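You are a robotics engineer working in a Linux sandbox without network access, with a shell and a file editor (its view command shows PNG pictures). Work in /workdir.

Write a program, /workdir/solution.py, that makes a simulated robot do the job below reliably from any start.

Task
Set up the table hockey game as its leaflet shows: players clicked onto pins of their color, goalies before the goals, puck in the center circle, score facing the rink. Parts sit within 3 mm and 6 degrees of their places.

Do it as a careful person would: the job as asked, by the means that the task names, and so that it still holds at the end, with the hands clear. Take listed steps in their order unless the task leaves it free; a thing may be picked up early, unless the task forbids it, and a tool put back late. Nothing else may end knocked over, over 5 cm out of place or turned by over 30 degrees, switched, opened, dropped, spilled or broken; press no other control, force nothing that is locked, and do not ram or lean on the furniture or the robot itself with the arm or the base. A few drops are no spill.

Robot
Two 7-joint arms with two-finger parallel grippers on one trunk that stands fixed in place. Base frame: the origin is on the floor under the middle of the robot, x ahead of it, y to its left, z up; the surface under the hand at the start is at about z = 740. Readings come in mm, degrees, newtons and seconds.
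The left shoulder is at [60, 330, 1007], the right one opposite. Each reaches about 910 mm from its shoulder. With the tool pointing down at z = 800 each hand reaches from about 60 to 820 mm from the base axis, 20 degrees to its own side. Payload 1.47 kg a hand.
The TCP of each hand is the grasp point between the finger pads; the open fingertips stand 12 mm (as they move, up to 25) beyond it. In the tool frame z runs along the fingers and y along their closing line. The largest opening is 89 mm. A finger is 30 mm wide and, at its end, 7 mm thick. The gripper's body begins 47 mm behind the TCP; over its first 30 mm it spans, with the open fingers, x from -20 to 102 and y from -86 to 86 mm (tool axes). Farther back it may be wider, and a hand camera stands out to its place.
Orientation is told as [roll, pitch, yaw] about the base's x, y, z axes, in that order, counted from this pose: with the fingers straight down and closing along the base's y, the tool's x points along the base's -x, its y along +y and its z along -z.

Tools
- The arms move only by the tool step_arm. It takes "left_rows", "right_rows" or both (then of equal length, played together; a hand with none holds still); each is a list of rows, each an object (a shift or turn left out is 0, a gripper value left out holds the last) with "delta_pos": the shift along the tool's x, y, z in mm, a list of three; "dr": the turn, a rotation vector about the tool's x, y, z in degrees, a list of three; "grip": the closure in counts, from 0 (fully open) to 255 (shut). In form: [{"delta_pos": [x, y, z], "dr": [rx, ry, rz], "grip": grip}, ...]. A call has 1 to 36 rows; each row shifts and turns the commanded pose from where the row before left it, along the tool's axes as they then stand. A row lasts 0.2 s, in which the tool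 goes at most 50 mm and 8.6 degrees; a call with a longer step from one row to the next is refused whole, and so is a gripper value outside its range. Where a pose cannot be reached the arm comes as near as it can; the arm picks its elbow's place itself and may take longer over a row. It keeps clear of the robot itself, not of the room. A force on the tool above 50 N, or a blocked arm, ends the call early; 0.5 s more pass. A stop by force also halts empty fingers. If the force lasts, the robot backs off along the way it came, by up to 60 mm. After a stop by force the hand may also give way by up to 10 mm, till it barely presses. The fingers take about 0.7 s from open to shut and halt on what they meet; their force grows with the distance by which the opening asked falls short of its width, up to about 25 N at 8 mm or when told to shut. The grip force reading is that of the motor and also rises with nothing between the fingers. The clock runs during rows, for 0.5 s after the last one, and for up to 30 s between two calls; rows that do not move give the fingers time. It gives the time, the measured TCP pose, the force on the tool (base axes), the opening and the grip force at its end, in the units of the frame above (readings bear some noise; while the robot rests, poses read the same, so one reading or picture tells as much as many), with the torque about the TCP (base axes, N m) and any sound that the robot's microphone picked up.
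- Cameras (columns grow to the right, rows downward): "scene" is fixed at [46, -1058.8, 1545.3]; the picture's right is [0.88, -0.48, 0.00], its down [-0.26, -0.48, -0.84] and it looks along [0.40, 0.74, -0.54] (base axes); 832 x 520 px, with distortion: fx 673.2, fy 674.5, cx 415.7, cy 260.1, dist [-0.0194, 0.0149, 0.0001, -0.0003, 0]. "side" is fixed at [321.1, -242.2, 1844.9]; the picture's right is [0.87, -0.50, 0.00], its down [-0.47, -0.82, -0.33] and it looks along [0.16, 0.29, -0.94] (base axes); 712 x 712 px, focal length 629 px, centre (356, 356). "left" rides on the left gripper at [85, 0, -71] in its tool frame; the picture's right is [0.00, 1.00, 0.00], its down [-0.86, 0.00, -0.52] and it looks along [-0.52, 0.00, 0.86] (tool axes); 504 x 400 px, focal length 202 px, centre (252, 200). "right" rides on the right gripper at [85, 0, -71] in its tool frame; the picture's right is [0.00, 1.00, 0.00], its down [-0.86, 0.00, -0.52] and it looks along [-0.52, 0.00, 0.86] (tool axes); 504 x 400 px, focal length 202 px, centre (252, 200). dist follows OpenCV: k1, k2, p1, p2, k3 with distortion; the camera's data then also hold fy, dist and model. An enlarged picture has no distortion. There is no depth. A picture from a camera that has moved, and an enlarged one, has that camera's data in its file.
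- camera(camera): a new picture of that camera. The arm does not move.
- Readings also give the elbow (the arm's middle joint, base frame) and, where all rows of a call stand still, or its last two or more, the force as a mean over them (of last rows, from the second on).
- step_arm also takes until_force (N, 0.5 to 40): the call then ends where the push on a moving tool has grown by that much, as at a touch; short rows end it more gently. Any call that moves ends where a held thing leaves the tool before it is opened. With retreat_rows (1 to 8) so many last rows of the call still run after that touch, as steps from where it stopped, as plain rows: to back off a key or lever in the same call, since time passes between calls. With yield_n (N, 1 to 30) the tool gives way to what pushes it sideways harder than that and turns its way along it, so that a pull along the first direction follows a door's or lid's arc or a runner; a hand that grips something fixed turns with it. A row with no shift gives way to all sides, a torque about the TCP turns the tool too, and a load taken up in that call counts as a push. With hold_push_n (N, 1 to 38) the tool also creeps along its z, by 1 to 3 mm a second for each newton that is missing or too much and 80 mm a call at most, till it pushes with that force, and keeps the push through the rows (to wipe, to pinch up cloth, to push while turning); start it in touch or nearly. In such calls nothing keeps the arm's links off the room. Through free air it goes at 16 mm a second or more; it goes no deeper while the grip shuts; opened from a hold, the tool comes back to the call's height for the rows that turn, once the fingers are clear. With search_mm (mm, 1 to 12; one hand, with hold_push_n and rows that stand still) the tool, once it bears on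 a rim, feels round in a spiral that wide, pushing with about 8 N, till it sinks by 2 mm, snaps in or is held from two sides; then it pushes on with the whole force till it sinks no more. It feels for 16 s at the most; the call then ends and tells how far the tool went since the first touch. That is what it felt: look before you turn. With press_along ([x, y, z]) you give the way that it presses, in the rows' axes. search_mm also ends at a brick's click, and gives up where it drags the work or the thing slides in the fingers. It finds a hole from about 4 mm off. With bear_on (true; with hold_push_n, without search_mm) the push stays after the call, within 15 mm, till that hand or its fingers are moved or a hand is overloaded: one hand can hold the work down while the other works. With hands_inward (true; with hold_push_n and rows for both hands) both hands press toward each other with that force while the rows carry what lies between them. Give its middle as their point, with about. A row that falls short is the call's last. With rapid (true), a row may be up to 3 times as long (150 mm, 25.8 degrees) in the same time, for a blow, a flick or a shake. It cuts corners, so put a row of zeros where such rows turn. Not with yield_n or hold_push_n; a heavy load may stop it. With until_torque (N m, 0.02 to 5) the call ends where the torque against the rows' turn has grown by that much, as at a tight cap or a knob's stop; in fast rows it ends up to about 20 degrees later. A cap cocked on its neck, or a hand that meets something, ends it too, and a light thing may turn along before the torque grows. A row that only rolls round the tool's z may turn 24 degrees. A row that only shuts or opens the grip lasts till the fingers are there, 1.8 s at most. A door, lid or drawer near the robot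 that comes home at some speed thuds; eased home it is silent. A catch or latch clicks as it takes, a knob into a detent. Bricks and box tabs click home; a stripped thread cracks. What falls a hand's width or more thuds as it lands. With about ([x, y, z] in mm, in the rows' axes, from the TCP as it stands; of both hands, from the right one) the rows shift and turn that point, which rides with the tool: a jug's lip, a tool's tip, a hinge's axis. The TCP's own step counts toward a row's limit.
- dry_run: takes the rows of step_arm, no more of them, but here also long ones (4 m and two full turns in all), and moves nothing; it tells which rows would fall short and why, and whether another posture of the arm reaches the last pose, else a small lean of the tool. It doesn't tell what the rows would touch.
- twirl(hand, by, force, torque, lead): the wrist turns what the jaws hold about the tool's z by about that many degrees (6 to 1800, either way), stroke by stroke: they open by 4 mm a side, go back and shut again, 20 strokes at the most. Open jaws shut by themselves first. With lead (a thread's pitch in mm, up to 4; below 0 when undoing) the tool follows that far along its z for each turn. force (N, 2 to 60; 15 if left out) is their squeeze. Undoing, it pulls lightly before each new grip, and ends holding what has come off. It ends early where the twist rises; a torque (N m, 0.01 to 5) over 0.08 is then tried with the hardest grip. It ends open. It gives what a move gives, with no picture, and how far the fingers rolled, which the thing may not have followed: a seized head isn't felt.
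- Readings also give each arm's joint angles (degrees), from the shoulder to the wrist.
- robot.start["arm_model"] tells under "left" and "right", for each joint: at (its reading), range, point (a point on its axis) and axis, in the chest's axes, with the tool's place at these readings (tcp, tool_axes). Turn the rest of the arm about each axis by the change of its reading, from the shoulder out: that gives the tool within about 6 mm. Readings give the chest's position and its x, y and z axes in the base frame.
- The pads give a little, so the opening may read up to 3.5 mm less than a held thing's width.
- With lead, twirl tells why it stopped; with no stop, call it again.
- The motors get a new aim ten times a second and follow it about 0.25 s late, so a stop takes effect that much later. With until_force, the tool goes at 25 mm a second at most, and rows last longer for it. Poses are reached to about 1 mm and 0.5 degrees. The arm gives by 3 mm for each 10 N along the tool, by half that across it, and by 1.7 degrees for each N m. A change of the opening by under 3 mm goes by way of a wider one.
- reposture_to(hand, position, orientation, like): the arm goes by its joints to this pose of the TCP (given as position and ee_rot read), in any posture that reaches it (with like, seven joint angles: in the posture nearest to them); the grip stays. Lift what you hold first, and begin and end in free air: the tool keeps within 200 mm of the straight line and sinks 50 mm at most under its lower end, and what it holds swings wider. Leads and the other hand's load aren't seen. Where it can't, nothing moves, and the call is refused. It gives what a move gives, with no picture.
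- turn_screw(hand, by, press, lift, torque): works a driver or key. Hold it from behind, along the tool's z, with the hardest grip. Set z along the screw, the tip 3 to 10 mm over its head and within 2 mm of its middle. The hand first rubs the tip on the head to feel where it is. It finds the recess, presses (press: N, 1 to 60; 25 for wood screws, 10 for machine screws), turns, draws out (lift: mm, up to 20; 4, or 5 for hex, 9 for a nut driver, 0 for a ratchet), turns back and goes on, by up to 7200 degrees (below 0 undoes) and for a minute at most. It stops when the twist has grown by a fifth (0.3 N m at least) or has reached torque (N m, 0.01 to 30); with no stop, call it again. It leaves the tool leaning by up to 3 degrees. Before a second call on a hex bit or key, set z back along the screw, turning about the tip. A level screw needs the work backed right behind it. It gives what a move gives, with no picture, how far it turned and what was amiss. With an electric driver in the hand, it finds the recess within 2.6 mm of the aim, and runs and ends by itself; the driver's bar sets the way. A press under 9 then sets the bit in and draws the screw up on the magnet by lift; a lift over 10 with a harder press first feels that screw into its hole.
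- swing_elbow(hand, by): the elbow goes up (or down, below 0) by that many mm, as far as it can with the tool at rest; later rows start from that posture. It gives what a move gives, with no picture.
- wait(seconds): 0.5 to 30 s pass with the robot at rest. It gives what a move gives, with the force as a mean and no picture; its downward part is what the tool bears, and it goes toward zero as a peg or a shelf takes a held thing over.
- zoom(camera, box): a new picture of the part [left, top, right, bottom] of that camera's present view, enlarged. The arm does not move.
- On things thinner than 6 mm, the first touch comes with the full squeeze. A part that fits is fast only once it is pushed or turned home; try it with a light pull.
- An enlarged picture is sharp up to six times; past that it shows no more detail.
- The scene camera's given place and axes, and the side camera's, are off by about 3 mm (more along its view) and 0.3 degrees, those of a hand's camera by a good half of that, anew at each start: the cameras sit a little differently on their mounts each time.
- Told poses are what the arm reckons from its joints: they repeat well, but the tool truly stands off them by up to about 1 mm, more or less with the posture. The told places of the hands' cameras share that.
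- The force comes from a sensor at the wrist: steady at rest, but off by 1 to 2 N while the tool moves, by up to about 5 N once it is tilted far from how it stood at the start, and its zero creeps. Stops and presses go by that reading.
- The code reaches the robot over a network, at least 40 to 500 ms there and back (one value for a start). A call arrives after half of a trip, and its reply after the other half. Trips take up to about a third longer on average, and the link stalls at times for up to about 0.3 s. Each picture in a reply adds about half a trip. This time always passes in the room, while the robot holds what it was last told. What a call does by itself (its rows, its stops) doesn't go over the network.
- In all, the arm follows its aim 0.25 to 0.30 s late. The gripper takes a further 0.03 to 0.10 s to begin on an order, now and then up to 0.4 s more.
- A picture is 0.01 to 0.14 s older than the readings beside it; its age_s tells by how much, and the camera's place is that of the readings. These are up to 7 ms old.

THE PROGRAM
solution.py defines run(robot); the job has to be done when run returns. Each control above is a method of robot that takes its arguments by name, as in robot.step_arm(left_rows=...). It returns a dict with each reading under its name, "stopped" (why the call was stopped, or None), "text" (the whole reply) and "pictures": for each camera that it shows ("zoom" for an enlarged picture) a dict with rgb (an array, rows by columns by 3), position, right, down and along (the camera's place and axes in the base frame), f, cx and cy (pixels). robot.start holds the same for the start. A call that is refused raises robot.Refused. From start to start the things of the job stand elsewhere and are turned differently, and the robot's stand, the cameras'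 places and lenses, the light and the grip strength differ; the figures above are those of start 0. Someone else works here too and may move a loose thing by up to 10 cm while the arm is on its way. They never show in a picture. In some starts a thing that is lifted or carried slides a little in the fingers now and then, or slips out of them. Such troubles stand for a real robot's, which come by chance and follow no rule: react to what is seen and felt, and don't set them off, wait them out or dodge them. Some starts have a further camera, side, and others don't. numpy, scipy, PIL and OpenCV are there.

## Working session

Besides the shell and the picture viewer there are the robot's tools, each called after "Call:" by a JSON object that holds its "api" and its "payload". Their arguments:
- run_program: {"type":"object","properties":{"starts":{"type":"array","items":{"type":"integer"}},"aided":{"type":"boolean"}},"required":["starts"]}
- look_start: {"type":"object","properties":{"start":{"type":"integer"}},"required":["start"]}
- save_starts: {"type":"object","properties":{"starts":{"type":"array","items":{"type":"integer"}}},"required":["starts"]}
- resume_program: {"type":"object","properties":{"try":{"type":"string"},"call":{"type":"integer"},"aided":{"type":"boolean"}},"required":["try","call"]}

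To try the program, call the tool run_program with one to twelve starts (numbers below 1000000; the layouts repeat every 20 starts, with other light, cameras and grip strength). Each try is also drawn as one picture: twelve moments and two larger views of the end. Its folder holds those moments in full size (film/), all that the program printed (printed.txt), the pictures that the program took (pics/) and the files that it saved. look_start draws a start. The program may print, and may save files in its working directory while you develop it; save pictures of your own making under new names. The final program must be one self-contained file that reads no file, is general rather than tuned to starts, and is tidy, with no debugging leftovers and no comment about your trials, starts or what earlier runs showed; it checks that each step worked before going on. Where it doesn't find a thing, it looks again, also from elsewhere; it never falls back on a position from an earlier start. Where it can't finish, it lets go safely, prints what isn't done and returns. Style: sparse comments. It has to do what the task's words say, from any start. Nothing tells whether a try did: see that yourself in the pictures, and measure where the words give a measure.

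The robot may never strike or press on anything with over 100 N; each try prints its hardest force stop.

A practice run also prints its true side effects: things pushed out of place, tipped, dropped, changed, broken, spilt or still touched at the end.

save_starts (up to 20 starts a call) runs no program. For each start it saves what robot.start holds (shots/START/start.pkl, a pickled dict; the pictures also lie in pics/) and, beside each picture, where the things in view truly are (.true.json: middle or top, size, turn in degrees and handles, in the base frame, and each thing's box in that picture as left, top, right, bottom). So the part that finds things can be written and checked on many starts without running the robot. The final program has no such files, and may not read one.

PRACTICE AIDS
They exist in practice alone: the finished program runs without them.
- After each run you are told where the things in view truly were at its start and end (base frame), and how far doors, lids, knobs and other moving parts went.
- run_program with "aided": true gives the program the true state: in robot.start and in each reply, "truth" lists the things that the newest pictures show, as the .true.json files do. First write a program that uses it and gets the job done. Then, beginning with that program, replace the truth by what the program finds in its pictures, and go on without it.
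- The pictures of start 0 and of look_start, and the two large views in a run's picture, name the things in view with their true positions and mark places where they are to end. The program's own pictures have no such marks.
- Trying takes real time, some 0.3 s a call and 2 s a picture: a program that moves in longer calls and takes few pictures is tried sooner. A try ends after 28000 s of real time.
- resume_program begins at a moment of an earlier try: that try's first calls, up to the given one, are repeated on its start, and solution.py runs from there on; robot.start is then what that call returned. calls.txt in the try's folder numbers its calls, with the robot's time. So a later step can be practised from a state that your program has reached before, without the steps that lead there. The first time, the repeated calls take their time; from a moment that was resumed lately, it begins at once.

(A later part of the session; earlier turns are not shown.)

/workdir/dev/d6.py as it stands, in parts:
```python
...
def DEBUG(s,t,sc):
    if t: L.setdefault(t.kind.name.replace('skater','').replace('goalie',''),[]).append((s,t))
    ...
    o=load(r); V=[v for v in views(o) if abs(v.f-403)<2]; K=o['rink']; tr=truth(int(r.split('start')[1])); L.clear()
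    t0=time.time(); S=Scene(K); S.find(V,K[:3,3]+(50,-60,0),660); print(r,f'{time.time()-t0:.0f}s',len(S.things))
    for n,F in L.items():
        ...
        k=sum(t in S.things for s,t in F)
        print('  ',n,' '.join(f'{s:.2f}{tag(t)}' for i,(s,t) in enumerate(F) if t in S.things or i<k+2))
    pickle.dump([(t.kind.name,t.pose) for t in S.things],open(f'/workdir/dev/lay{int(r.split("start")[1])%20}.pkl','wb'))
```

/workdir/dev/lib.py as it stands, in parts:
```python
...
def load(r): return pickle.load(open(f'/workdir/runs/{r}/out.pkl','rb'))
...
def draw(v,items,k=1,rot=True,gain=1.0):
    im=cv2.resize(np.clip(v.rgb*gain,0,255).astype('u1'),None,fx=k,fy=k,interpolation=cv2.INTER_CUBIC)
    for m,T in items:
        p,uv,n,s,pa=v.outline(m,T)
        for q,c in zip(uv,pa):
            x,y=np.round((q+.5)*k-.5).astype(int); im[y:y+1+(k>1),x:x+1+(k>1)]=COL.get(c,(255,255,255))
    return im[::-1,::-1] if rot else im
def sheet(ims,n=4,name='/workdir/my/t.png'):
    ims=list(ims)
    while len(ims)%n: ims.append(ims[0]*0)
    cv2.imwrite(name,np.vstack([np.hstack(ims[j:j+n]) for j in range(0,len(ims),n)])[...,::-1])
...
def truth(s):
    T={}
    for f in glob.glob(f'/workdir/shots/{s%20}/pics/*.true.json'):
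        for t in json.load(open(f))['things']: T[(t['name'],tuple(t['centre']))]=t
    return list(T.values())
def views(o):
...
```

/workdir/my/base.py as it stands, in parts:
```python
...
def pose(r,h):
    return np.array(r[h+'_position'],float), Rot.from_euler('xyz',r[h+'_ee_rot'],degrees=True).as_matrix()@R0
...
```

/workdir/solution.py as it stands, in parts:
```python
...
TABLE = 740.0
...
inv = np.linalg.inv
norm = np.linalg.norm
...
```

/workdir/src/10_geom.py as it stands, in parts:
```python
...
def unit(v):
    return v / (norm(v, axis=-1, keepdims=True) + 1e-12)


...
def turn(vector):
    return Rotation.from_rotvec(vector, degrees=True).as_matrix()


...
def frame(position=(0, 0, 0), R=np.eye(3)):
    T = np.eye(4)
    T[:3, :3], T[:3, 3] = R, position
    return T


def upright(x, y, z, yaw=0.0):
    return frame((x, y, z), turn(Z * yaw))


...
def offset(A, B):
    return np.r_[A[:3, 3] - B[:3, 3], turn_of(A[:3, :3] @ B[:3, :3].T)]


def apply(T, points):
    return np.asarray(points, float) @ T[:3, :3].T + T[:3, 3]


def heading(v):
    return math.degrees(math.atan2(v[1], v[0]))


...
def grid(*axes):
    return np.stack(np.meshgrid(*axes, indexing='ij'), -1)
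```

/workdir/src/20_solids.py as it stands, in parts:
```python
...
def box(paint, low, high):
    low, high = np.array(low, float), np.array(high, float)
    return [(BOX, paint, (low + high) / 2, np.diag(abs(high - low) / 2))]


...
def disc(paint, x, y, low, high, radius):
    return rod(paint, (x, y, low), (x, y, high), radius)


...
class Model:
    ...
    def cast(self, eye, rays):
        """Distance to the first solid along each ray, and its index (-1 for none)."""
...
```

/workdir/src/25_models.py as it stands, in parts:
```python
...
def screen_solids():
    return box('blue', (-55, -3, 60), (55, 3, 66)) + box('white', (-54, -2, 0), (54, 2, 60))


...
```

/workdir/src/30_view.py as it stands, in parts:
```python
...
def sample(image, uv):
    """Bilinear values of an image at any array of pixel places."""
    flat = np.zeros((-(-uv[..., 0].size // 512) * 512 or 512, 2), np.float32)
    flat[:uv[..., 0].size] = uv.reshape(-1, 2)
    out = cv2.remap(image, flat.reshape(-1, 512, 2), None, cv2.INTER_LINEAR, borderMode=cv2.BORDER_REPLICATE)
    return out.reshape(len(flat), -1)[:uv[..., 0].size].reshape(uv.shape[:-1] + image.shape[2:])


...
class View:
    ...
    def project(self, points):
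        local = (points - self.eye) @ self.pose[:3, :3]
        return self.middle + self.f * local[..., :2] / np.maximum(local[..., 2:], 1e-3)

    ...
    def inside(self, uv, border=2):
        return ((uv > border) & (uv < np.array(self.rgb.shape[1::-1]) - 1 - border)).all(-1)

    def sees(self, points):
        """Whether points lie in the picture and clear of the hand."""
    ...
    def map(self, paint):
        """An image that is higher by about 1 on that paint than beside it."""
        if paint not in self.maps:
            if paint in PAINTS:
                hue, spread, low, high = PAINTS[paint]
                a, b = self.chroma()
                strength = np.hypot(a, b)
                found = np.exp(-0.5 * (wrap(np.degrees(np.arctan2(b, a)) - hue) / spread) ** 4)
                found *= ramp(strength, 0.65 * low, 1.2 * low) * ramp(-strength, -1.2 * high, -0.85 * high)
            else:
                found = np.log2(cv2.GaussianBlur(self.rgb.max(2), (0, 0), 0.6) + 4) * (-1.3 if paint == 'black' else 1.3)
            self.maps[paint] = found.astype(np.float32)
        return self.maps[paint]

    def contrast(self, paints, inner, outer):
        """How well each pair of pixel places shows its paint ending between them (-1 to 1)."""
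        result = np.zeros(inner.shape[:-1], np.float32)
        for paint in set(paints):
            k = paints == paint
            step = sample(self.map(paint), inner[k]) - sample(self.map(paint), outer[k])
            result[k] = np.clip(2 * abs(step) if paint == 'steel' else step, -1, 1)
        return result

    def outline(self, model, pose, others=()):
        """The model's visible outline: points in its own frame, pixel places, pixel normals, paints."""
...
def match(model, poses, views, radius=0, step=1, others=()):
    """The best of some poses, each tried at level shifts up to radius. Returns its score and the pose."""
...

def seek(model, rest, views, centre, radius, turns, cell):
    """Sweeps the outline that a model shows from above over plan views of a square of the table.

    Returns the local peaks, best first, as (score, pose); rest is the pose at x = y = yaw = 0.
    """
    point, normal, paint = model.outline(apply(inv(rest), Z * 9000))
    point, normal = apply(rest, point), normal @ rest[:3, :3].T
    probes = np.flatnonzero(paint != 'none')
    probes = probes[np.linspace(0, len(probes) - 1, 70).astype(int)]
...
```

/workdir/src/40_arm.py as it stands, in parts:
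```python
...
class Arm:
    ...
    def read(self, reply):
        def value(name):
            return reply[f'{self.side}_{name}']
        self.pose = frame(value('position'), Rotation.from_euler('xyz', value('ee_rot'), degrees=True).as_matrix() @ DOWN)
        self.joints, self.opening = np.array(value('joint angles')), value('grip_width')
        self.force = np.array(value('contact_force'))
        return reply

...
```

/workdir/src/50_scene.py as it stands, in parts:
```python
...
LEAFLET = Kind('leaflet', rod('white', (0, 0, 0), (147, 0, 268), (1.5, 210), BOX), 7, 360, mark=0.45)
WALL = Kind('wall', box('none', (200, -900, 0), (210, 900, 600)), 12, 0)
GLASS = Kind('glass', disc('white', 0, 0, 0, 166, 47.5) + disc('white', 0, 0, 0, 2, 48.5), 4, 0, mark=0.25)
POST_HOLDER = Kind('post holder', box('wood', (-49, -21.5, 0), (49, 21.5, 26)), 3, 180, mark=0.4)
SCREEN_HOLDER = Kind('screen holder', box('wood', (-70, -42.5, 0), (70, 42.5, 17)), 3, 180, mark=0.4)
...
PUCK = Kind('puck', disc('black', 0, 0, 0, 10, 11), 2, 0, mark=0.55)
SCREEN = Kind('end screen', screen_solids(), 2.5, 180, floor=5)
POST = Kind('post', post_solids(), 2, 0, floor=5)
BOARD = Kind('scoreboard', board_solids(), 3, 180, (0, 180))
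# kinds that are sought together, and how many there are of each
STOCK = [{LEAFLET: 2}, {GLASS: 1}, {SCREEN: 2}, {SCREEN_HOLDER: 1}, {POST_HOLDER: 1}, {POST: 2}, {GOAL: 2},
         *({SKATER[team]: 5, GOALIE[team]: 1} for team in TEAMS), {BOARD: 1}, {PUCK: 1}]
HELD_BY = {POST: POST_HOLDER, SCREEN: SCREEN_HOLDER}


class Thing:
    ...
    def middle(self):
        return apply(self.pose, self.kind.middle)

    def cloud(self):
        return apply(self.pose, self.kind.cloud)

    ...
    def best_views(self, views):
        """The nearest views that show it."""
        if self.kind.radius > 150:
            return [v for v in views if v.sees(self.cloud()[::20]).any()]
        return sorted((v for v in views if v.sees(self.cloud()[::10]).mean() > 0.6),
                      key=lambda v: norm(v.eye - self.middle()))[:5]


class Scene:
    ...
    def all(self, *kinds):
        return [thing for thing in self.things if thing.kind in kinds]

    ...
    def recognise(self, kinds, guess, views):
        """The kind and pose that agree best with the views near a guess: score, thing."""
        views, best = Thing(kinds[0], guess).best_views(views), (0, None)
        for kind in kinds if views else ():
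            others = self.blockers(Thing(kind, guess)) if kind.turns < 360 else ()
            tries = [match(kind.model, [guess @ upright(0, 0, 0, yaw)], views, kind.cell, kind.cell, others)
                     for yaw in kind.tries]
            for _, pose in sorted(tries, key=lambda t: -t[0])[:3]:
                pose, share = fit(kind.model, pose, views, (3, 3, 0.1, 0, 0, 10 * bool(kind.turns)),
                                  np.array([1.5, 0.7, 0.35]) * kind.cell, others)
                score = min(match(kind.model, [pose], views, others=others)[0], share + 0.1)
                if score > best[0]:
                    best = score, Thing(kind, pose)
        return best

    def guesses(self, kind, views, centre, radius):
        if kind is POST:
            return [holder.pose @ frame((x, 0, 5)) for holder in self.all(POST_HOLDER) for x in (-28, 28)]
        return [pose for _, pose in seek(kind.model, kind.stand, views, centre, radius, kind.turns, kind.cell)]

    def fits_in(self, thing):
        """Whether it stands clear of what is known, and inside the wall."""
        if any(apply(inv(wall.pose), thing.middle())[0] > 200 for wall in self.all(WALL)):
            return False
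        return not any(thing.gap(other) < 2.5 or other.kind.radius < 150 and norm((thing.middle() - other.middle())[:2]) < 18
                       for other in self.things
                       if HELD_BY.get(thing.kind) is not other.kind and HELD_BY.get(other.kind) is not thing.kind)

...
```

View /workdir/my/t.png

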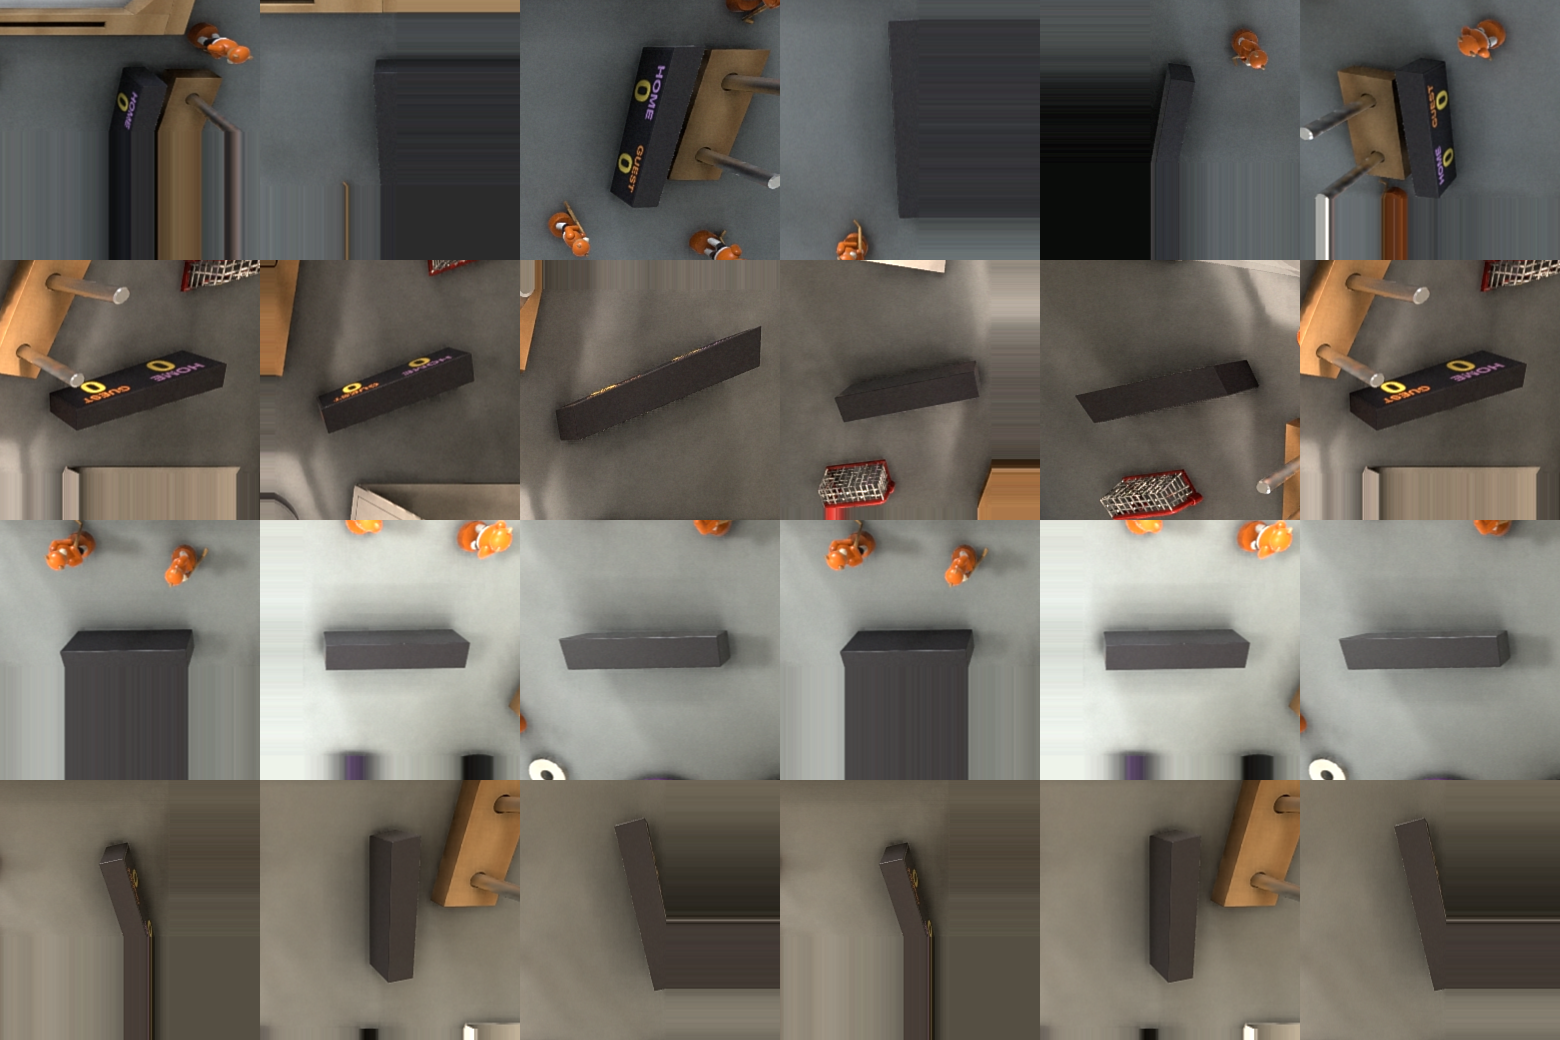

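```bash
cd /workdir && python3 - <<'EOF'
s=open('src/30_view.py').read()
s=s.replace("* (-1.3 if paint == 'black' else 1.3)","* (-2.6 if paint == 'black' else 2.6)")
s=s.replace("np.clip(2 * abs(step) if paint == 'steel' else step, -1, 1)","np.clip(abs(step) if paint == 'steel' else step, -1, 1)")
open('src/30_view.py','w').write(s)
s=open('src/50_scene.py').read()
s=s[:s.index("    def fits_in(self")]+'''    def vacant(self, kind):
        """A test of whether such a thing could stand at a pose, among the things that are known."""
        others = [t for t in self.things if HELD_BY.get(kind) is not t.kind and HELD_BY.get(t.kind) is not kind]
        taken = cKDTree(np.concatenate([t.cloud()[:, :2] for t in others]))
        wall = min([t.pose[0, 3] for t in self.all(WALL)], default=np.inf)

        def test(pose):
            thing = Thing(kind, pose)
            return (FRONT < thing.middle()[0] < wall
                    and (abs(apply(inv(self.rink.pose), thing.middle())[:2]) > (210, 125)).any()
                    and np.mean(taken.query(thing.cloud()[::7, :2])[0] < 6) < 0.3)
        return test

    def find(self, views, centre, radius):
        """Adds the things that are still lacking and show in the views."""
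        for stock in STOCK:
            def lacking():
                return [kind for kind, count in stock.items() if len(self.all(kind)) < count]
            if not lacking():
                continue
            kinds, count = lacking(), sum(stock.values()) - len(self.all(*stock))
            guesses = filter(self.vacant(kinds[0]), self.guesses(kinds[0], views, centre, radius))
            found = [self.recognise(kinds, pose, views) for pose in islice(guesses, count + 8 // len(stock) ** 2)]
            for score, thing in sorted(found, key=lambda f: -f[0]):
                DEBUG(score, thing, self)
                if thing and score > thing.kind.mark and thing.kind in lacking() and self.vacant(thing.kind)(thing.pose):
                    self.things.append(thing)
            if self.all(LEAFLET) and not self.all(WALL):
                # nothing is seen behind the leaflet's stand, so that counts as a wall
                self.things.append(Thing(WALL, upright(max(t.pose[0, 3] for t in self.all(LEAFLET)) + 200, 0, TABLE)))
'''
s=s.replace("box('none', (200, -900, 0), (210, 900, 600))","box('none', (0, -900, 0), (10, 900, 600))")
s=s.replace("screen_solids(), 2.5, 180, floor=5)","screen_solids(), 2.5, 180, mark=0.2, floor=5)")
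s=s.replace("# kinds that are sought","FRONT = 160  # where the robot's own stand ends\n# kinds that are sought")
open('src/50_scene.py','w').write(s)
EOF
cd dev; sed -i 's/i<k+2/i<k+1/' d6.py; (python3 d6.py 016_start44 016_start34 > a.txt &  python3 d6.py 016_start36 016_start23 > b.txt; wait); cat a.txt b.txt | cut -c1-170
```

```text
016_start44 49s 26
   leaflet 0.97[204,-684,-0] 0.96[217,17,0] 0.48x(401,-675)
   glass 0.12x(-133,519)
   end screen 0.46[1.5mm -0d] 0.33[0.9mm 0d] 0.05x(24,410)
   screen holder 0.63[78,316,90] 0.41x(99,316)
   post holder 0.59[112,-316,82] 0.22x(121,-260)
   post 0.62[1.1mm 0d] 0.59[1.1mm 0d]
   goal 0.60[1.3mm 0d] 0.58[1.1mm -0d] 0.18x(160,249)
   purple  0.59[1.8mm -0d] 0.57[0.9mm -0d] 0.56[1.6mm 0d] 0.55[1.6mm -2d] 0.55[1.6mm -4d] 0.52[0.6mm -1d] 0.23x(88,-443)
   orange  0.63[-167,-130,-129] 0.59[-66,-247,26] 0.53[1.9mm -0d] 0.53[-0,-276,-164] 0.52[171,-98,-14] 0.51[1.5mm -1d] 0.07x(-162,278)
   scoreboard 0.71[0.7mm 0d] 0.33x(-160,247)
   puck 1.00[0.7mm 0d] 0.41x(98,-470)
016_start34 48s 25
   leaflet 0.98[176,81,1] 0.98[204,-684,0] 0.49x(398,-677)
   glass 0.20x(-186,313)
   end screen 0.59[0.9mm -0d] 0.38[0.9mm -0d] 0.08x(152,319)
   screen holder 0.79[99,324,94] 0.49x(128,299)
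   post holder 0.42[163,-306,90] 0.26x(136,-278)
   post 0.68[0.2mm 0d] 0.60[0.5mm 0d]
   goal 0.59[1.1mm -0d] 0.57[0.3mm 0d] 0.19x(-57,-281)
   purple  0.66[0.4mm -1d] 0.58[1.7mm -1d] 0.58[0.6mm -1d] 0.52[1.1mm -2d] 0.50[1.2mm -1d] 0.49[1.6mm -4d] 0.28x(-68,-440)
   orange  0.68[164,-221,-7] 0.64[209,-425,75] 0.56[60,-406,135] 0.53[0.9mm -1d] 0.52[0.8mm -1d] 0.46[-185,-397,99] 0.07x(-141,-127)
   scoreboard 0.21x(398,-111)
   puck 0.75[0.8mm 0d] 0.41x(110,-367)
016_start36 48s 26
   leaflet 0.97[206,-685,0] 0.97x(206,-685) 0.92[183,58,-2]
   glass 0.05x(-256,-40)
   end screen 0.53[0.5mm 0d] 0.43x(98,334) 0.28[43,309,80]
   screen holder 0.69[70,322,80] 0.36x(61,270)
   post holder 0.64[190,-267,117] 0.26x(202,-230)
   post 0.55[1.0mm 0d] 0.51[0.7mm 0d]
   goal 0.68[0.9mm -1d] 0.57[1.4mm -0d] 0.24x(5,377)
   purple  0.72[0.5mm -2d] 0.64[0.4mm -2d] 0.64[0.4mm -0d] 0.61[1.3mm -2d] 0.58[1.2mm -1d] 0.57[1.5mm -1d] 0.28x(-69,-430)
   orange  0.64[-91,-261,-66] 0.63[153,-371,148] 0.61[-190,-310,0] 0.56[0.7mm -1d] 0.55[-69,-430,46] 0.44[1.3mm -0d] 0.06x(-174,324)
   scoreboard 0.76[0.7mm -0d] 0.19x(115,455)
   puck 0.92[0.7mm 0d] 0.35x(79,-565)
016_start23 48s 26
   leaflet 0.96[205,-685,0] 0.95[202,26,-4] 0.53x(444,-675)
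   glass 0.17x(-215,185)
   end screen 0.59[1.3mm 0d] 0.54x(137,332) 0.50x(134,300) 0.44[0.3mm 1d]
   screen holder 0.74[111,318,84] 0.36x(89,320)
   post holder 0.45[136,-335,90] 0.21x(108,-307)
   post 0.64[0.9mm 0d] 0.62[0.9mm 0d]
   goal 0.61[0.7mm -0d] 0.46[0.4mm -1d] 0.16x(29,357)
   purple  0.63[2.4mm -3d] 0.59[0.2mm -0d] 0.53[1.5mm -1d] 0.50[0.7mm -1d] 0.45[2.1mm 2d] 0.44[0.3mm -4d]
   orange  0.65[2.7mm 0d] 0.64[-146,-310,15] 0.61[190,-358,-18] 0.61[2.3mm -1d] 0.55[-62,-352,144] 0.48[-80,-422,-115] 0.06x(281,419)
   scoreboard 0.69[1.6mm -0d] 0.18x(221,456)
   puck 0.90[1.7mm 0d] 0.34x(73,-562)
```

```bash
cd /workdir/dev && cat > d5.py <<'EOF'
exec(open('/workdir/dev/lib.py').read())
ims=[]
for r in sys.argv[1:]:
    o=load(r); K=o['rink']; V=[v for v in views(o) if abs(v.f-403)<2]; S=Scene(K)
    t=[t for t in truth(int(r[-2:])) if t['name']=='toy scoreboard'][0]; T=upright(*t['centre'][:2],740,t['yaw'])
    F=seek(BOARD.model,BOARD.stand,V,T[:3,3],90,180,3); print('board',[(round(float(s),2),offset(P,T)[[0,1,5]].round()) for s,P in F[:3]])
    T=upright(*(K[:2,3]+(98,-533)),740)
    F=seek(GLASS.model,GLASS.stand,V,T[:3,3],70,0,4); print('glass',[(round(float(s),2),offset(P,T)[[0,1]].round()) for s,P in F[:3]])
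    W=Thing(GLASS,T).best_views(V); print(len(W)); W=[v for v in V if v.sees(Thing(GLASS,T).cloud()).mean()>.1]
    s,T2=match(GLASS.model,[T],W,20,2); print(s,offset(T2,T),[round(match(GLASS.model,[T2],[v])[0],2) for v in W])
    ims+=[draw(v,[(GLASS.model,T2)],1,False,1.4) for v in (W*3)[:4]]
sheet(ims,4)
EOF
python3 d5.py 016_start34 016_start44
```

```text
board [(0.6, array([  21.,   18., -176.])), (0.58, array([ 21.,  -9., 178.])), (0.55, array([ 24.,  45., 172.]))]
glass [(0.39, array([-24., -28.])), (0.33, array([ 52., -44.])), (0.33, array([-44.,   8.]))]
2
0.6053859079387826 [2. 6. 0. 0. 0. 0.] [0.02, 0.54, 0.58, 0.61]
board [(0.69, array([  -3.,    0., -178.])), (0.49, array([ 78., -78., 160.])), (0.47, array([ 42., -81., 160.]))]
glass [(0.38, array([-44.,   8.])), (0.36, array([60., 32.])), (0.36, array([32., 56.]))]
2
0.4334349927649034 [0. 6. 0. 0. 0. 0.] [0.18, 0.81, 0.07, 0.53, 0.43]
```

View /workdir/my/t.png

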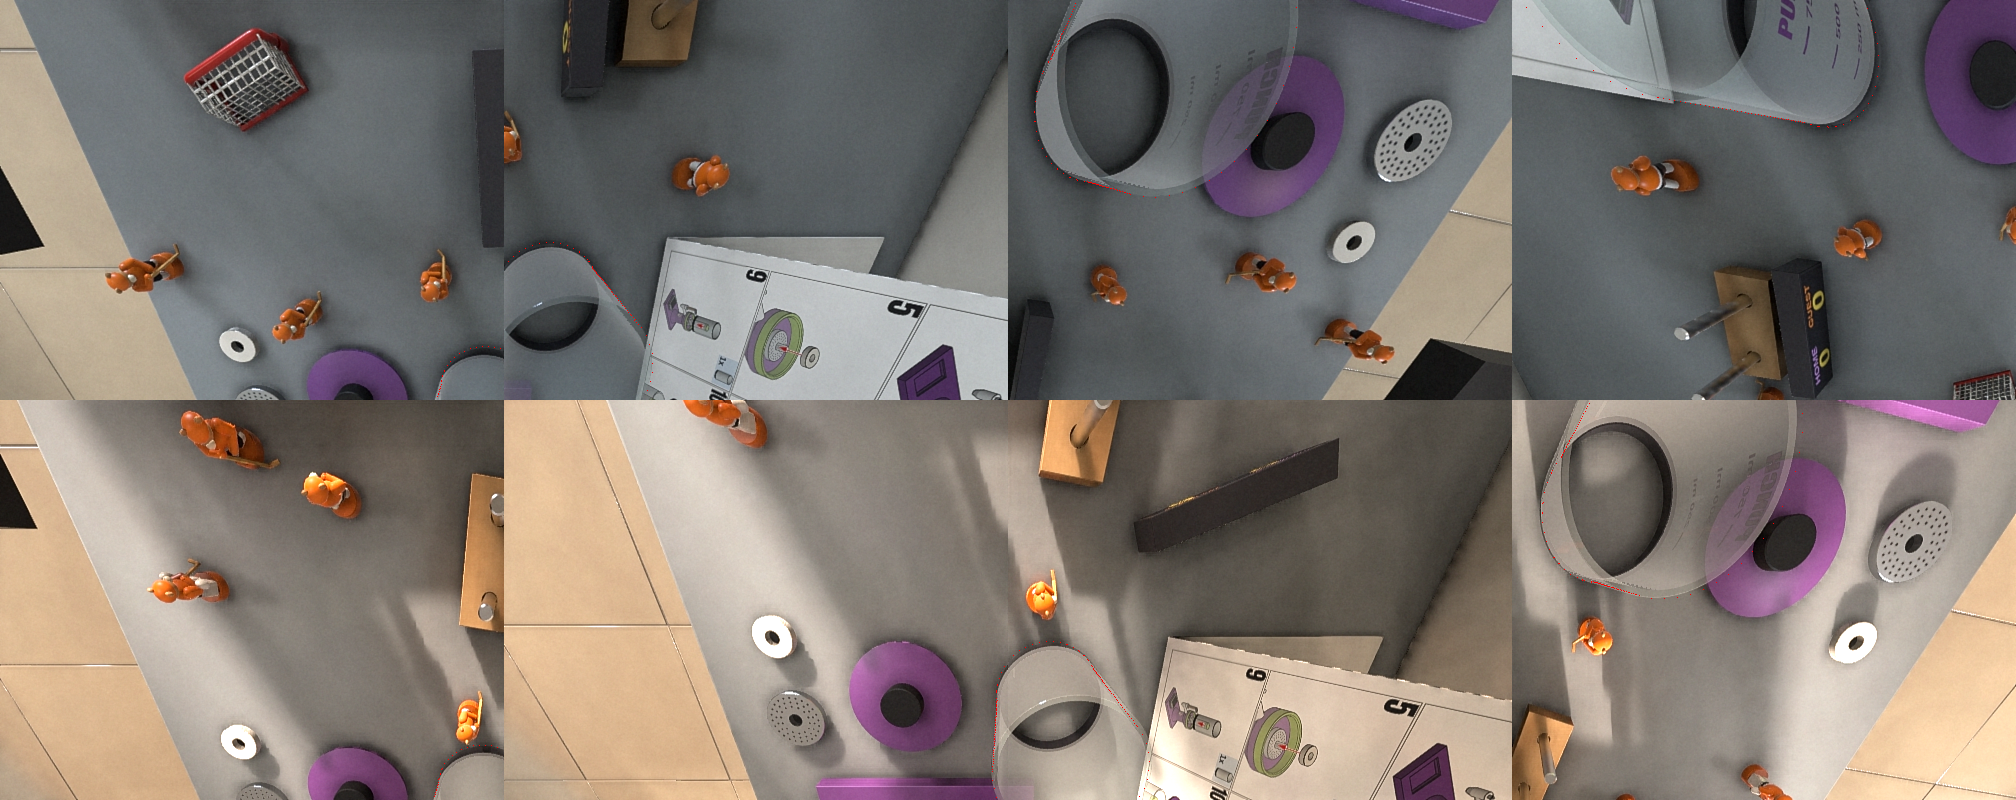

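```bash
cd /workdir && python3 - <<'EOF'
s=open('src/30_view.py').read()
s=s[:s.index('def seek(')]+'''def edge_plan(views, cells, paint, top, bottom):
    """For each cell of a level grid and each of twelve headings: how well the views show a wall of
    that paint facing that way. A wall's outline is its top from behind and its foot from the front."""
    normals = np.float32([np.cos(np.arange(12) * np.pi / 6), np.sin(np.arange(12) * np.pi / 6)])
    total, weight = np.zeros((2,) + cells.shape[:2] + (12,), np.float32)
    for view in views:
        rough = view.inside(view.project(cells[::8, ::8] + Z * bottom), -40)
        if not rough.any():
            continue
        part = tuple(slice(max(8 * k.min() - 8, 0), 8 * k.max() + 8) for k in np.nonzero(rough))
        behind = np.float32(cells[part] - view.eye)[..., :2] @ normals > 0
        for height, side in ((top, behind), (bottom, ~behind)):
            spots = cells[part] + Z * height
            fall = -2 * np.dstack(np.gradient(sample(view.map(paint), view.project(spots))))
            trust = side * np.float32(view.sees(spots) * unit(spots - view.eye)[..., 2] ** 4)[..., None]
            total[part] += trust * (fall @ normals).clip(-1, 1)
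            weight[part] += trust
    return (total / (weight + 0.03)).transpose(2, 0, 1).copy()


def seek(model, rest, views, centre, radius, turns, cell):
    """Sweeps a model's outline over a square of the table; rest is its pose at x = y = yaw = 0.

    Returns the poses of the local peaks, best first.
    """
    point, normal, paint = model.outline(apply(inv(rest), Z * 9000))
    probes = np.flatnonzero(paint != 'none')
    point, normal, paint = (a[probes[np.linspace(0, len(probes) - 1, 70).astype(int)]] for a in (point, normal, paint))
    below = apply(inv(rest), Z * -9000)
    depth, hit = model.cast(below, unit(point - 0.3 * normal - below))
    point, normal = apply(rest, point), normal @ rest[:3, :3].T
    foot = np.where((hit >= 0) & (model.paint[hit] == paint), depth - 9000, point[:, 2])
    rise = max(4 * cell, np.ptp(point[:, 2]) / 12)
    walls = list(zip(paint, *(rest[2, 3] + np.round((z - rest[2, 3]) / rise) * rise for z in (point[:, 2], foot))))
    size = norm(point[:, :2], axis=1).max()
    pad, half = int(size / cell) + 2, int(radius / cell)
    ticks = np.arange(-half - pad, half + pad + 1) * cell
    cells = grid(centre[0] + ticks, centre[1] + ticks, [0.0])[:, :, 0]
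    yaws = np.linspace(0, turns, 1 + int(math.radians(turns) * size / cell / 2), endpoint=False)
    span = 2 * half + 1
    scores = np.zeros((len(yaws), span, span), np.float32)
    for wall in set(walls):
        plan = edge_plan(views, cells, *wall)
        for score, yaw in zip(scores, yaws):
            for k in (k for k in range(len(walls)) if walls[k] == wall):
                i, j = np.round(turn(Z * yaw) @ point[k] / cell)[:2].astype(int) + pad
                score += plan[round((heading(normal[k]) + yaw) / 30) % 12, i:i + span, j:j + span]
    best = scores.max(0) / len(walls)
    peaks = np.argwhere((best == ndimage.maximum_filter(best, int(24 / cell) | 1)) & (best > 0.05))
    return [(best[i,j],upright(*cells[i + pad, j + pad], yaws[scores[:, i, j].argmax()]) @ rest)
            for i, j in sorted(peaks, key=lambda p: -best[tuple(p)])]
'''
open('src/30_view.py','w').write(s)
s=open('src/50_scene.py').read()
s=s.replace("disc('white', 0, 0, 0, 166, 47.5) + disc('white', 0, 0, 0, 2, 48.5), 4, 0, mark=0.25)","disc('white', 0, 0, 0, 166, 47.5), 3, 0, mark=0.25)")
s=s.replace("""        if kind is POST:
            return [holder.pose @ frame((x, 0, 5)) for holder in self.all(POST_HOLDER) for x in (-28, 28)]""",
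"""        if kind in HELD_BY:
            return [holder.pose @ frame(seat) for holder in self.all(HELD_BY[kind]) for seat in SEATS[kind]]""")
s=s.replace("HELD_BY = {POST: POST_HOLDER, SCREEN: SCREEN_HOLDER}","HELD_BY = {POST: POST_HOLDER, SCREEN: SCREEN_HOLDER}\nSEATS = {POST: [(-28, 0, 5), (28, 0, 5)], SCREEN: [(0, -25, 5), (0, 25, 5)]}")
s=s.replace("{SCREEN: 2}, {SCREEN_HOLDER: 1}, {POST_HOLDER: 1}, {POST: 2}","{SCREEN_HOLDER: 1}, {SCREEN: 2}, {POST_HOLDER: 1}, {POST: 2}")
s=s.replace("""        if self.kind.radius > 150:
            return [v for v in views if v.sees(self.cloud()[::20]).any()]
        return sorted((v for v in views if v.sees(self.cloud()[::10]).mean() > 0.6),
                      key=lambda v: norm(v.eye - self.middle()))[:5]""","""        cloud = self.cloud()[::11]
        shares = {view: view.sees(cloud).mean() for view in views}
        return sorted((v for v in views if shares[v] > 0.1),
                      key=lambda v: norm(v.eye - self.middle()) / shares[v])[:4 + int(self.kind.radius / 25)]""")
s=s.replace("""            found = [self.recognise(kinds, pose, views) for pose in islice(guesses, count + 8 // len(stock) ** 2)]""","""            found = [self.recognise(kinds, pose, views) for pose in islice(guesses, count + 8 // len(stock) ** 2)]
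            RANK(kinds[0],found)""")
open('src/50_scene.py','w').write(s)
s=open('src/25_models.py').read()
s=s.replace("box('white', (-54, -2, 0), (54, 2, 60))","box('steel', (-54, -2, 0), (54, 2, 60))")
open('src/25_models.py','w').write(s)
s=open('dev/d6.py').read()
s=s.replace("for r in sys.argv","RK={}\ndef RANK(k,F): RK[k.name.replace('skater','')]=[t for s,t in F]\nfor r in sys.argv",1)
s=s.replace("print('  ',n,","print('  ',n,'rank',max([i for i,t in enumerate(RK[n]) if t in S.things],default=-1),")
open('dev/d6.py','w').write(s)
EOF
cd dev; (python3 d6.py 016_start44 016_start34 > a.txt &  python3 d6.py 016_start36 016_start23 > b.txt; wait); cat a.txt b.txt | cut -c1-150 | grep -v "holder\|post"
```

```text
016_start44 63s 26
   leaflet rank 0 0.97[217,16,0] 0.17x(-214,-292)
   glass rank 0 0.37[102,-528,-0] 0.24x(248,-521)
   end screen rank 1 0.65[1.7mm 0d] 0.51[0.8mm -0d]
   goal rank 1 0.61[1.1mm -0d] 0.60[1.3mm 0d] 0.18x(160,249)
   purple  rank 5 0.63[1.0mm -1d] 0.59[1.8mm -0d] 0.58[1.8mm -3d] 0.57[1.7mm -1d] 0.53[1.3mm -3d] 0.52[0.6mm -1d] 0.25x(35,-628)
   orange  rank 5 0.63[-167,-130,-129] 0.59[-66,-247,26] 0.54[2.0mm -0d] 0.53[-0,-276,-164] 0.51[171,-98,-14] 0.51[1.5mm -1d] 0.10x(346,-565)
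   scoreboard rank 1 0.72[0.8mm 0d] 0.36x(-283,549)
   puck rank 0 1.00[0.7mm 0d] 0.47x(375,-591)
016_start34 62s 25
   leaflet rank 0 1.00[176,81,1] 0.27x(318,86)
   glass rank 0 0.60[101,-527,0] 0.27x(248,-521)
   end screen rank 1 0.73[0.5mm -0d] 0.62[0.8mm -0d]
   goal rank 1 0.57[1.0mm -0d] 0.57[0.3mm 0d] 0.18x(-57,-281)
   purple  rank 5 0.65[0.4mm -1d] 0.60[0.6mm -1d] 0.58[1.7mm -1d] 0.53[1.1mm -2d] 0.53[0.7mm -3d] 0.48[1.3mm 0d] 0.33x(-174,-126)
   orange  rank 5 0.65[164,-221,-7] 0.63[209,-425,75] 0.56[60,-406,134] 0.53[0.9mm -1d] 0.52[0.8mm -1d] 0.50[-185,-397,98] 0.07x(67,-370)
   scoreboard rank -1 0.28x(-332,-111)
   puck rank 0 0.75[0.8mm 0d] 0.44x(112,-368)
016_start36 64s 26
   leaflet rank 0 0.88[183,58,-2] 0.22x(-188,-412)
   glass rank 0 0.53[101,-527,0] 0.24x(248,-521)
   end screen rank 1 0.72[0.5mm 0d] 0.70[0.6mm 0d]
   goal rank 1 0.68[0.9mm -1d] 0.57[1.4mm -0d] 0.25x(6,380)
   purple  rank 5 0.72[0.5mm -2d] 0.62[0.5mm -2d] 0.61[0.5mm -1d] 0.61[1.3mm -2d] 0.58[1.2mm -1d] 0.55[1.5mm -1d] 0.36x(152,-424)
   orange  rank 5 0.64[153,-371,149] 0.62[-91,-261,-67] 0.61[-190,-310,0] 0.56[0.6mm -1d] 0.55[-69,-430,46] 0.45[1.6mm -0d] 0.10x(100,405)
   scoreboard rank 0 0.73[0.8mm 0d] 0.28x(-287,-67)
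   puck rank 0 0.92[0.7mm 0d] 0.48x(377,-591)
016_start23 64s 26
   leaflet rank 0 0.96[202,26,-4] 0.34x(160,11)
   glass rank 0 0.60[103,-529,-0] 0.25x(248,-522)
   end screen rank 1 0.74[1.5mm 0d] 0.61[0.8mm 0d]
   goal rank 1 0.61[0.7mm -0d] 0.46[0.4mm -1d] 0.16x(29,357)
   purple  rank 5 0.66[2.2mm -2d] 0.57[0.4mm -2d] 0.52[1.4mm -1d] 0.50[0.7mm -2d] 0.45[2.1mm 2d] 0.44[0.3mm -4d] 0.35x(-146,-310)
   orange  rank 5 0.68[2.6mm 0d] 0.64[-146,-310,15] 0.62[190,-358,-19] 0.61[2.3mm -1d] 0.58[-61,-352,145] 0.51[-80,-423,-112] 0.08x(276,420)
   scoreboard rank 0 0.68[1.6mm -0d] 0.56x(-79,-628)
   puck rank 0 0.99[1.3mm 0d] 0.46x(39,-611)
```

```bash
cd /workdir && python3 - <<'EOF'
s=open('src/30_view.py').read()
s=s.replace("""    return (total / (weight + 0.03)).transpose(2, 0, 1).copy()""","""    return (np.array([total, weight]) / (weight + 0.03)).transpose(3, 0, 1, 2).copy()""")
s=s.replace("""    that paint facing that way. A wall's outline is its top from behind and its foot from the front.\"\"\"""","""    that paint facing that way, and whether they look there. From behind its top shows, else its foot.\"\"\"""")
s=s.replace("scores = np.zeros((len(yaws), span, span), np.float32)","sums = np.zeros((len(yaws), 2, span, span), np.float32)")
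s=s.replace("for score, yaw in zip(scores, yaws):","for total, yaw in zip(sums, yaws):")
s=s.replace("score += plan[round((heading(normal[k]) + yaw) / 30) % 12, i:i + span, j:j + span]\n    best = scores.max(0) / len(walls)","total += plan[round((heading(normal[k]) + yaw) / 30) % 12, :, i:i + span, j:j + span]\n    scores = sums[:, 0] / (0.8 * sums[:, 1] + 0.2 * len(walls))\n    best = scores.max(0)")
open('src/30_view.py','w').write(s)
EOF
cd dev; cat > d5.py <<'EOF'
exec(open('/workdir/dev/lib.py').read())
for r in sys.argv[1:]:
    o=load(r); K=o['rink']; V=[v for v in views(o) if abs(v.f-403)<2]; S=Scene(K)
    t=[t for t in truth(int(r[-2:])) if t['name']=='toy scoreboard'][0]; T=upright(*t['centre'][:2],740,t['yaw'])
    F=seek(BOARD.model,BOARD.stand,V,T[:3,3],90,180,3); print('board',[(round(float(s),2),offset(P,T)[[0,1,5]].round()) for s,P in F[:4]])
    print(S.recognise([BOARD],T,V)[0])
    F=seek(BOARD.model,BOARD.stand,V,K[:3,3],520,180,3); ok=S.vacant(BOARD); print([(round(float(s),2),(P-K)[:2,3].round()) for s,P in F if ok(P) and P[0,3]-K[0,3]<170][:12])
    F=seek(LEAFLET.model,LEAFLET.stand,V,K[:3,3],720,360,7); print([(round(float(s),2),(P-K)[:2,3].round()) for s,P in F if ok(P)][:8])
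EOF
python3 d5.py 016_start34 015_start28
```

```text
board [(0.36, array([  3.,   0., 178.])), (0.33, array([ 18.,  -3., 161.])), (0.33, array([ 24.,  42., 172.])), (0.32, array([  21.,   18., -176.]))]
0.41344525716934505
[(0.47, array([-333., -147.])), (0.47, array([-330., -261.])), (0.46, array([-336., -165.])), (0.46, array([-333., -111.])), (0.45, array([-330., -231.])), (0.45, array([165., -18.])), (0.45, array([-333., -279.])), (0.45, array([-333., -180.])), (0.44, array([-330.,  180.])), (0.44, array([153., 324.])), (0.44, array([-330., -204.])), (0.44, array([-330., -294.]))]
[(0.84, array([175.,  84.])), (0.63, array([ 210., -686.])), (0.62, array([ 196., -679.])), (0.58, array([ 350., -679.])), (0.57, array([ 371., -679.])), (0.55, array([ 406., -679.])), (0.51, array([364.,   0.])), (0.5, array([-266.,  574.]))]
board [(0.45, array([ 0.,  0., -1.])), (0.31, array([ 21., -84.,   5.])), (0.28, array([ 27.,  -3., -29.])), (0.28, array([ 33.,  51., -34.]))]
0.5546853843776659
[(0.52, array([-375.,  -33.])), (0.5, array([-375.,  -60.])), (0.5, array([-168.,  381.])), (0.49, array([-153.,  471.])), (0.49, array([-75., 468.])), (0.49, array([-111.,  468.])), (0.49, array([-132.,  471.])), (0.48, array([-375., -108.])), (0.48, array([-375., -207.])), (0.48, array([102., 471.])), (0.48, array([123., 471.])), (0.46, array([-375., -153.]))]
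[(0.84, array([217.,  56.])), (0.62, array([  49., -602.])), (0.56, array([ 266., -546.])), (0.55, array([147., 609.])), (0.55, array([238., 623.])), (0.55, array([126., 623.])), (0.55, array([406., 112.])), (0.54, array([ 56., 602.]))]
```

```bash
cd /workdir && python3 - <<'EOF'
s=open('src/30_view.py').read()
s=s.replace("""    probes = np.flatnonzero(paint != 'none')
    point, normal, paint = (a[probes[np.linspace(0, len(probes) - 1, 70).astype(int)]] for a in (point, normal, paint))
    below = apply(inv(rest), Z * -9000)
    depth, hit = model.cast(below, unit(point - 0.3 * normal - below))
    point, normal = apply(rest, point), normal @ rest[:3, :3].T
""","""    normal = normal @ rest[:3, :3].T
    shares = np.cumsum(balance(normal) * (paint != 'none'))
    probes = np.searchsorted(shares, (np.arange(72) + 0.5) / 72 * shares[-1])
    point, normal, paint = apply(rest, point[probes]), normal[probes], paint[probes]
    below = apply(inv(rest), Z * -9000)
    depth, hit = model.cast(below, unit(apply(inv(rest), point - 0.3 * normal) - below))
""")
s=s.replace("def edge_plan(","""def balance(normals):
    \"\"\"Weights that let the short sides of an outline count like the long ones.\"\"\"
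    return 1 / ((normals[:, :2] @ normals[:, :2].T > 0.8).sum(1) + 1)


def edge_plan(""")
s=s.replace("def balance(","""def agreement(model, pose, views, others=()):
    \"\"\"How well the views show the outline (up to 1): the whole, and that of the model's first paint.\"\"\"
    sums = np.zeros((2, 2))
    for view in views:
        _, uv, normal, scale, paint = view.outline(model, pose, others)
        out = normal * np.maximum(scale, 1.2)[:, None]
        weights = balance(normal) * [paint == paint, paint == model.paint[0]]
        sums += [weights @ view.contrast(paint, uv - out, uv + out), weights.sum(1)]
    whole, first = sums[0] / np.maximum(sums[1], (2.5, 1))
    return min(whole, 1.5 * first)


def balance(""")
open('src/30_view.py','w').write(s)
s=open('src/50_scene.py').read()
s=s.replace("score = min(match(kind.model, [pose], views, others=others)[0], share + 0.1)","score = min(agreement(kind.model, pose, views, others), share + 0.1)")
s=s.replace("FRONT = 160","FRONT = 195")
s=s.replace("return [pose for _, pose in seek(kind.model, kind.stand, views, centre, radius, kind.turns, kind.cell)]","return [pose for _, pose in seek(kind.model, kind.stand, views, centre, radius + (kind.radius > 45) * kind.radius * 0.8, kind.turns, kind.cell)]")
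open('src/50_scene.py','w').write(s)
EOF
cd dev; sed -i 's/S.find(V,K\[:3,3\]+(50,-60,0),660)/S.find(V,K[:3,3],510)/' d6.py;  (python3 d6.py 016_start44 016_start34 015_start20 > a.txt &  python3 d6.py 016_start36 016_start23 015_start28 > b.txt; wait); cat a.txt b.txt | cut -c1-150 | sed 's/\[[0-9.]*mm -*[0-9]d\]/+/g' | tr '\n' ';' | sed 's/;0/\n0/g; s/;  */; /g'
```

```text
016_start44 59s 27; leaflet rank 9 0.97[217,16,0] 0.84[204,-684,-0] 0.83x(204,-684); glass rank 0 0.26[99,-526,-0] 0.22x(-36,-527); screen holder rank 0 0.59[78,316,90] 0.26x(106,288); end screen rank 1 0.59+ 0.49+; post holder rank 0 0.56[112,-316,81] 0.27x(82,-339); post rank 1 0.60+ 0.59+; goal rank 1 0.61+ 0.57+ 0.24x(160,249); purple  rank 5 0.63+ 0.60+ 0.59+ 0.55+ 0.52+ 0.50+ 0.00x(-66,-247); orange  rank 5 0.63[-167,-130,-129] 0.58[-66,-247,26] 0.57[171,-98,-14] 0.57+ 0.54[-0,-276,-164] 0.53+ 0.01x(-33,-265); scoreboard rank 0 0.76[0.8mm -180d] 0.33x(-3,-558); puck rank 0 1.00+ 0.36x(-118,231)
016_start34 60s 27; leaflet rank 1 0.99[176,81,1] 0.99[204,-684,0] 0.50x(429,463); glass rank 0 0.36[102,-529,-0] 0.24x(-38,-526); screen holder rank 0 0.65[99,324,94] 0.38x(128,298); end screen rank 1 0.69+ 0.61+; post holder rank 0 0.49[163,-306,90] 0.33x(136,-334); post rank 1 0.78+ 0.70+; goal rank 1 0.53+ 0.52+ 0.14x(-57,-281); purple  rank 5 0.65+ 0.60+ 0.57+ 0.52+ 0.50+ 0.46+ 0.00x(-173,-127); orange  rank 5 0.65[164,-221,-7] 0.64[209,-425,75] 0.58[60,-406,135] 0.56+ 0.54+ 0.51[-185,-397,98] 0.03x(-40,-438); scoreboard rank 0 0.58+ 0.30x(-230,63); puck rank 0 0.75+ 0.31x(-230,10)
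015_start20 41s 27; leaflet rank 7 0.93[215,9,-1] 0.66[427,447,-0] 0.47x(427,-405); glass rank 1 0.70[96,-534,-0] 0.49x(-40,-528); screen holder rank 0 0.66[165,367,89] 0.32x(144,368); end screen rank 1 0.74+ 0.65+; post holder rank 0 0.76[154,-378,75] 0.30x(144,-415); post rank 1 0.63+ 0.61+; goal rank 1 0.56+ 0.47+ 0.13x(218,-263); purple  rank 5 0.69+ 0.63+ 0.62+ 0.61+ 0.61+ 0.60+ 0.18x(-54,-492); orange  rank 5 0.63[48,-268,63] 0.56[-46,-255,140] 0.52[-163,-421,119] 0.45+ 0.42[-171,-4,-89] 0.41+ 0.00x(479,209); scoreboard rank 0 0.94+ 0.65x(506,-74); puck rank 0 1.00+ 0.44x(-373,403)
016_start36 58s 26; leaflet rank 1 0.89[183,58,-2] 0.83[207,-685,0] 0.31x(430,-272); glass rank -1 0.22x(-37,-527); screen holder rank 0 0.60[70,322,80] 0.28x(49,325); end screen rank 1 0.67+ 0.64+; post holder rank 0 0.66[190,-267,117] 0.32x(202,-230); post rank 1 0.65+ 0.62+; goal rank 1 0.62+ 0.53+ 0.21x(26,-279); purple  rank 5 0.71+ 0.63+ 0.61+ 0.61+ 0.58+ 0.54+ 0.00x(155,-425); orange  rank 5 0.64[153,-371,149] 0.62[-91,-261,-67] 0.59+ 0.58[-190,-310,-1] 0.56[-69,-430,46] 0.46+ 0.03x(-174,-291); scoreboard rank 0 0.75+ 0.27x(-0,-557); puck rank 0 0.94+ 0.27x(-230,91)
016_start23 59s 27; leaflet rank 1 0.97[205,-685,-0] 0.92[202,26,-4] 0.92x(202,26); glass rank 0 0.40[103,-529,-0] 0.21x(-34,-528); screen holder rank 0 0.63[110,318,84] 0.34x(135,288); end screen rank 1 0.69+ 0.57+; post holder rank 0 0.54[135,-335,90] 0.24x(163,-306); post rank 1 0.72+ 0.69+; goal rank 1 0.56+ 0.44+ 0.14x(31,-337); purple  rank 5 0.67+ 0.57+ 0.50+ 0.50+ 0.47+ 0.46+ 0.00x(-24,-257); orange  rank 5 0.68+ 0.62+ 0.62[190,-358,-19] 0.61[-146,-310,15] 0.59[-61,-352,145] 0.51[-80,-423,-114] 0.00x(276,418); scoreboard rank 0 0.80[1.6mm 180d] 0.34x(-2,-558); puck rank 0 0.99+ 0.28x(169,-330)
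015_start28 41s 27; leaflet rank 7 0.92[215,57,-1] 0.50[146,466,90] 0.42x(167,466); glass rank 0 0.50[-38,-529,-0] 0.35x(-121,511); screen holder rank 0 0.65[134,356,83] 0.36x(113,358); end screen rank 1 0.65+ 0.63+; post holder rank 0 0.54[150,-291,91] 0.24x(176,-264); post rank 1 0.74+ 0.66+; goal rank 2 0.55+ 0.48+ 0.19x(216,-285); purple  rank 5 0.60+ 0.57+ 0.57+ 0.57+ 0.52+ 0.44+ 0.00x(-151,-423); orange  rank 5 0.63[-59,-301,-34] 0.62[-82,-379,-32] 0.60+ 0.59[-180,-60,-20] 0.57+ 0.52[-186,-352,145] 0.04x(-142,-397); scoreboard rank 0 0.66+ 0.36x(124,-555); puck rank 0 1.00+ 0.33x(107,-485);
```

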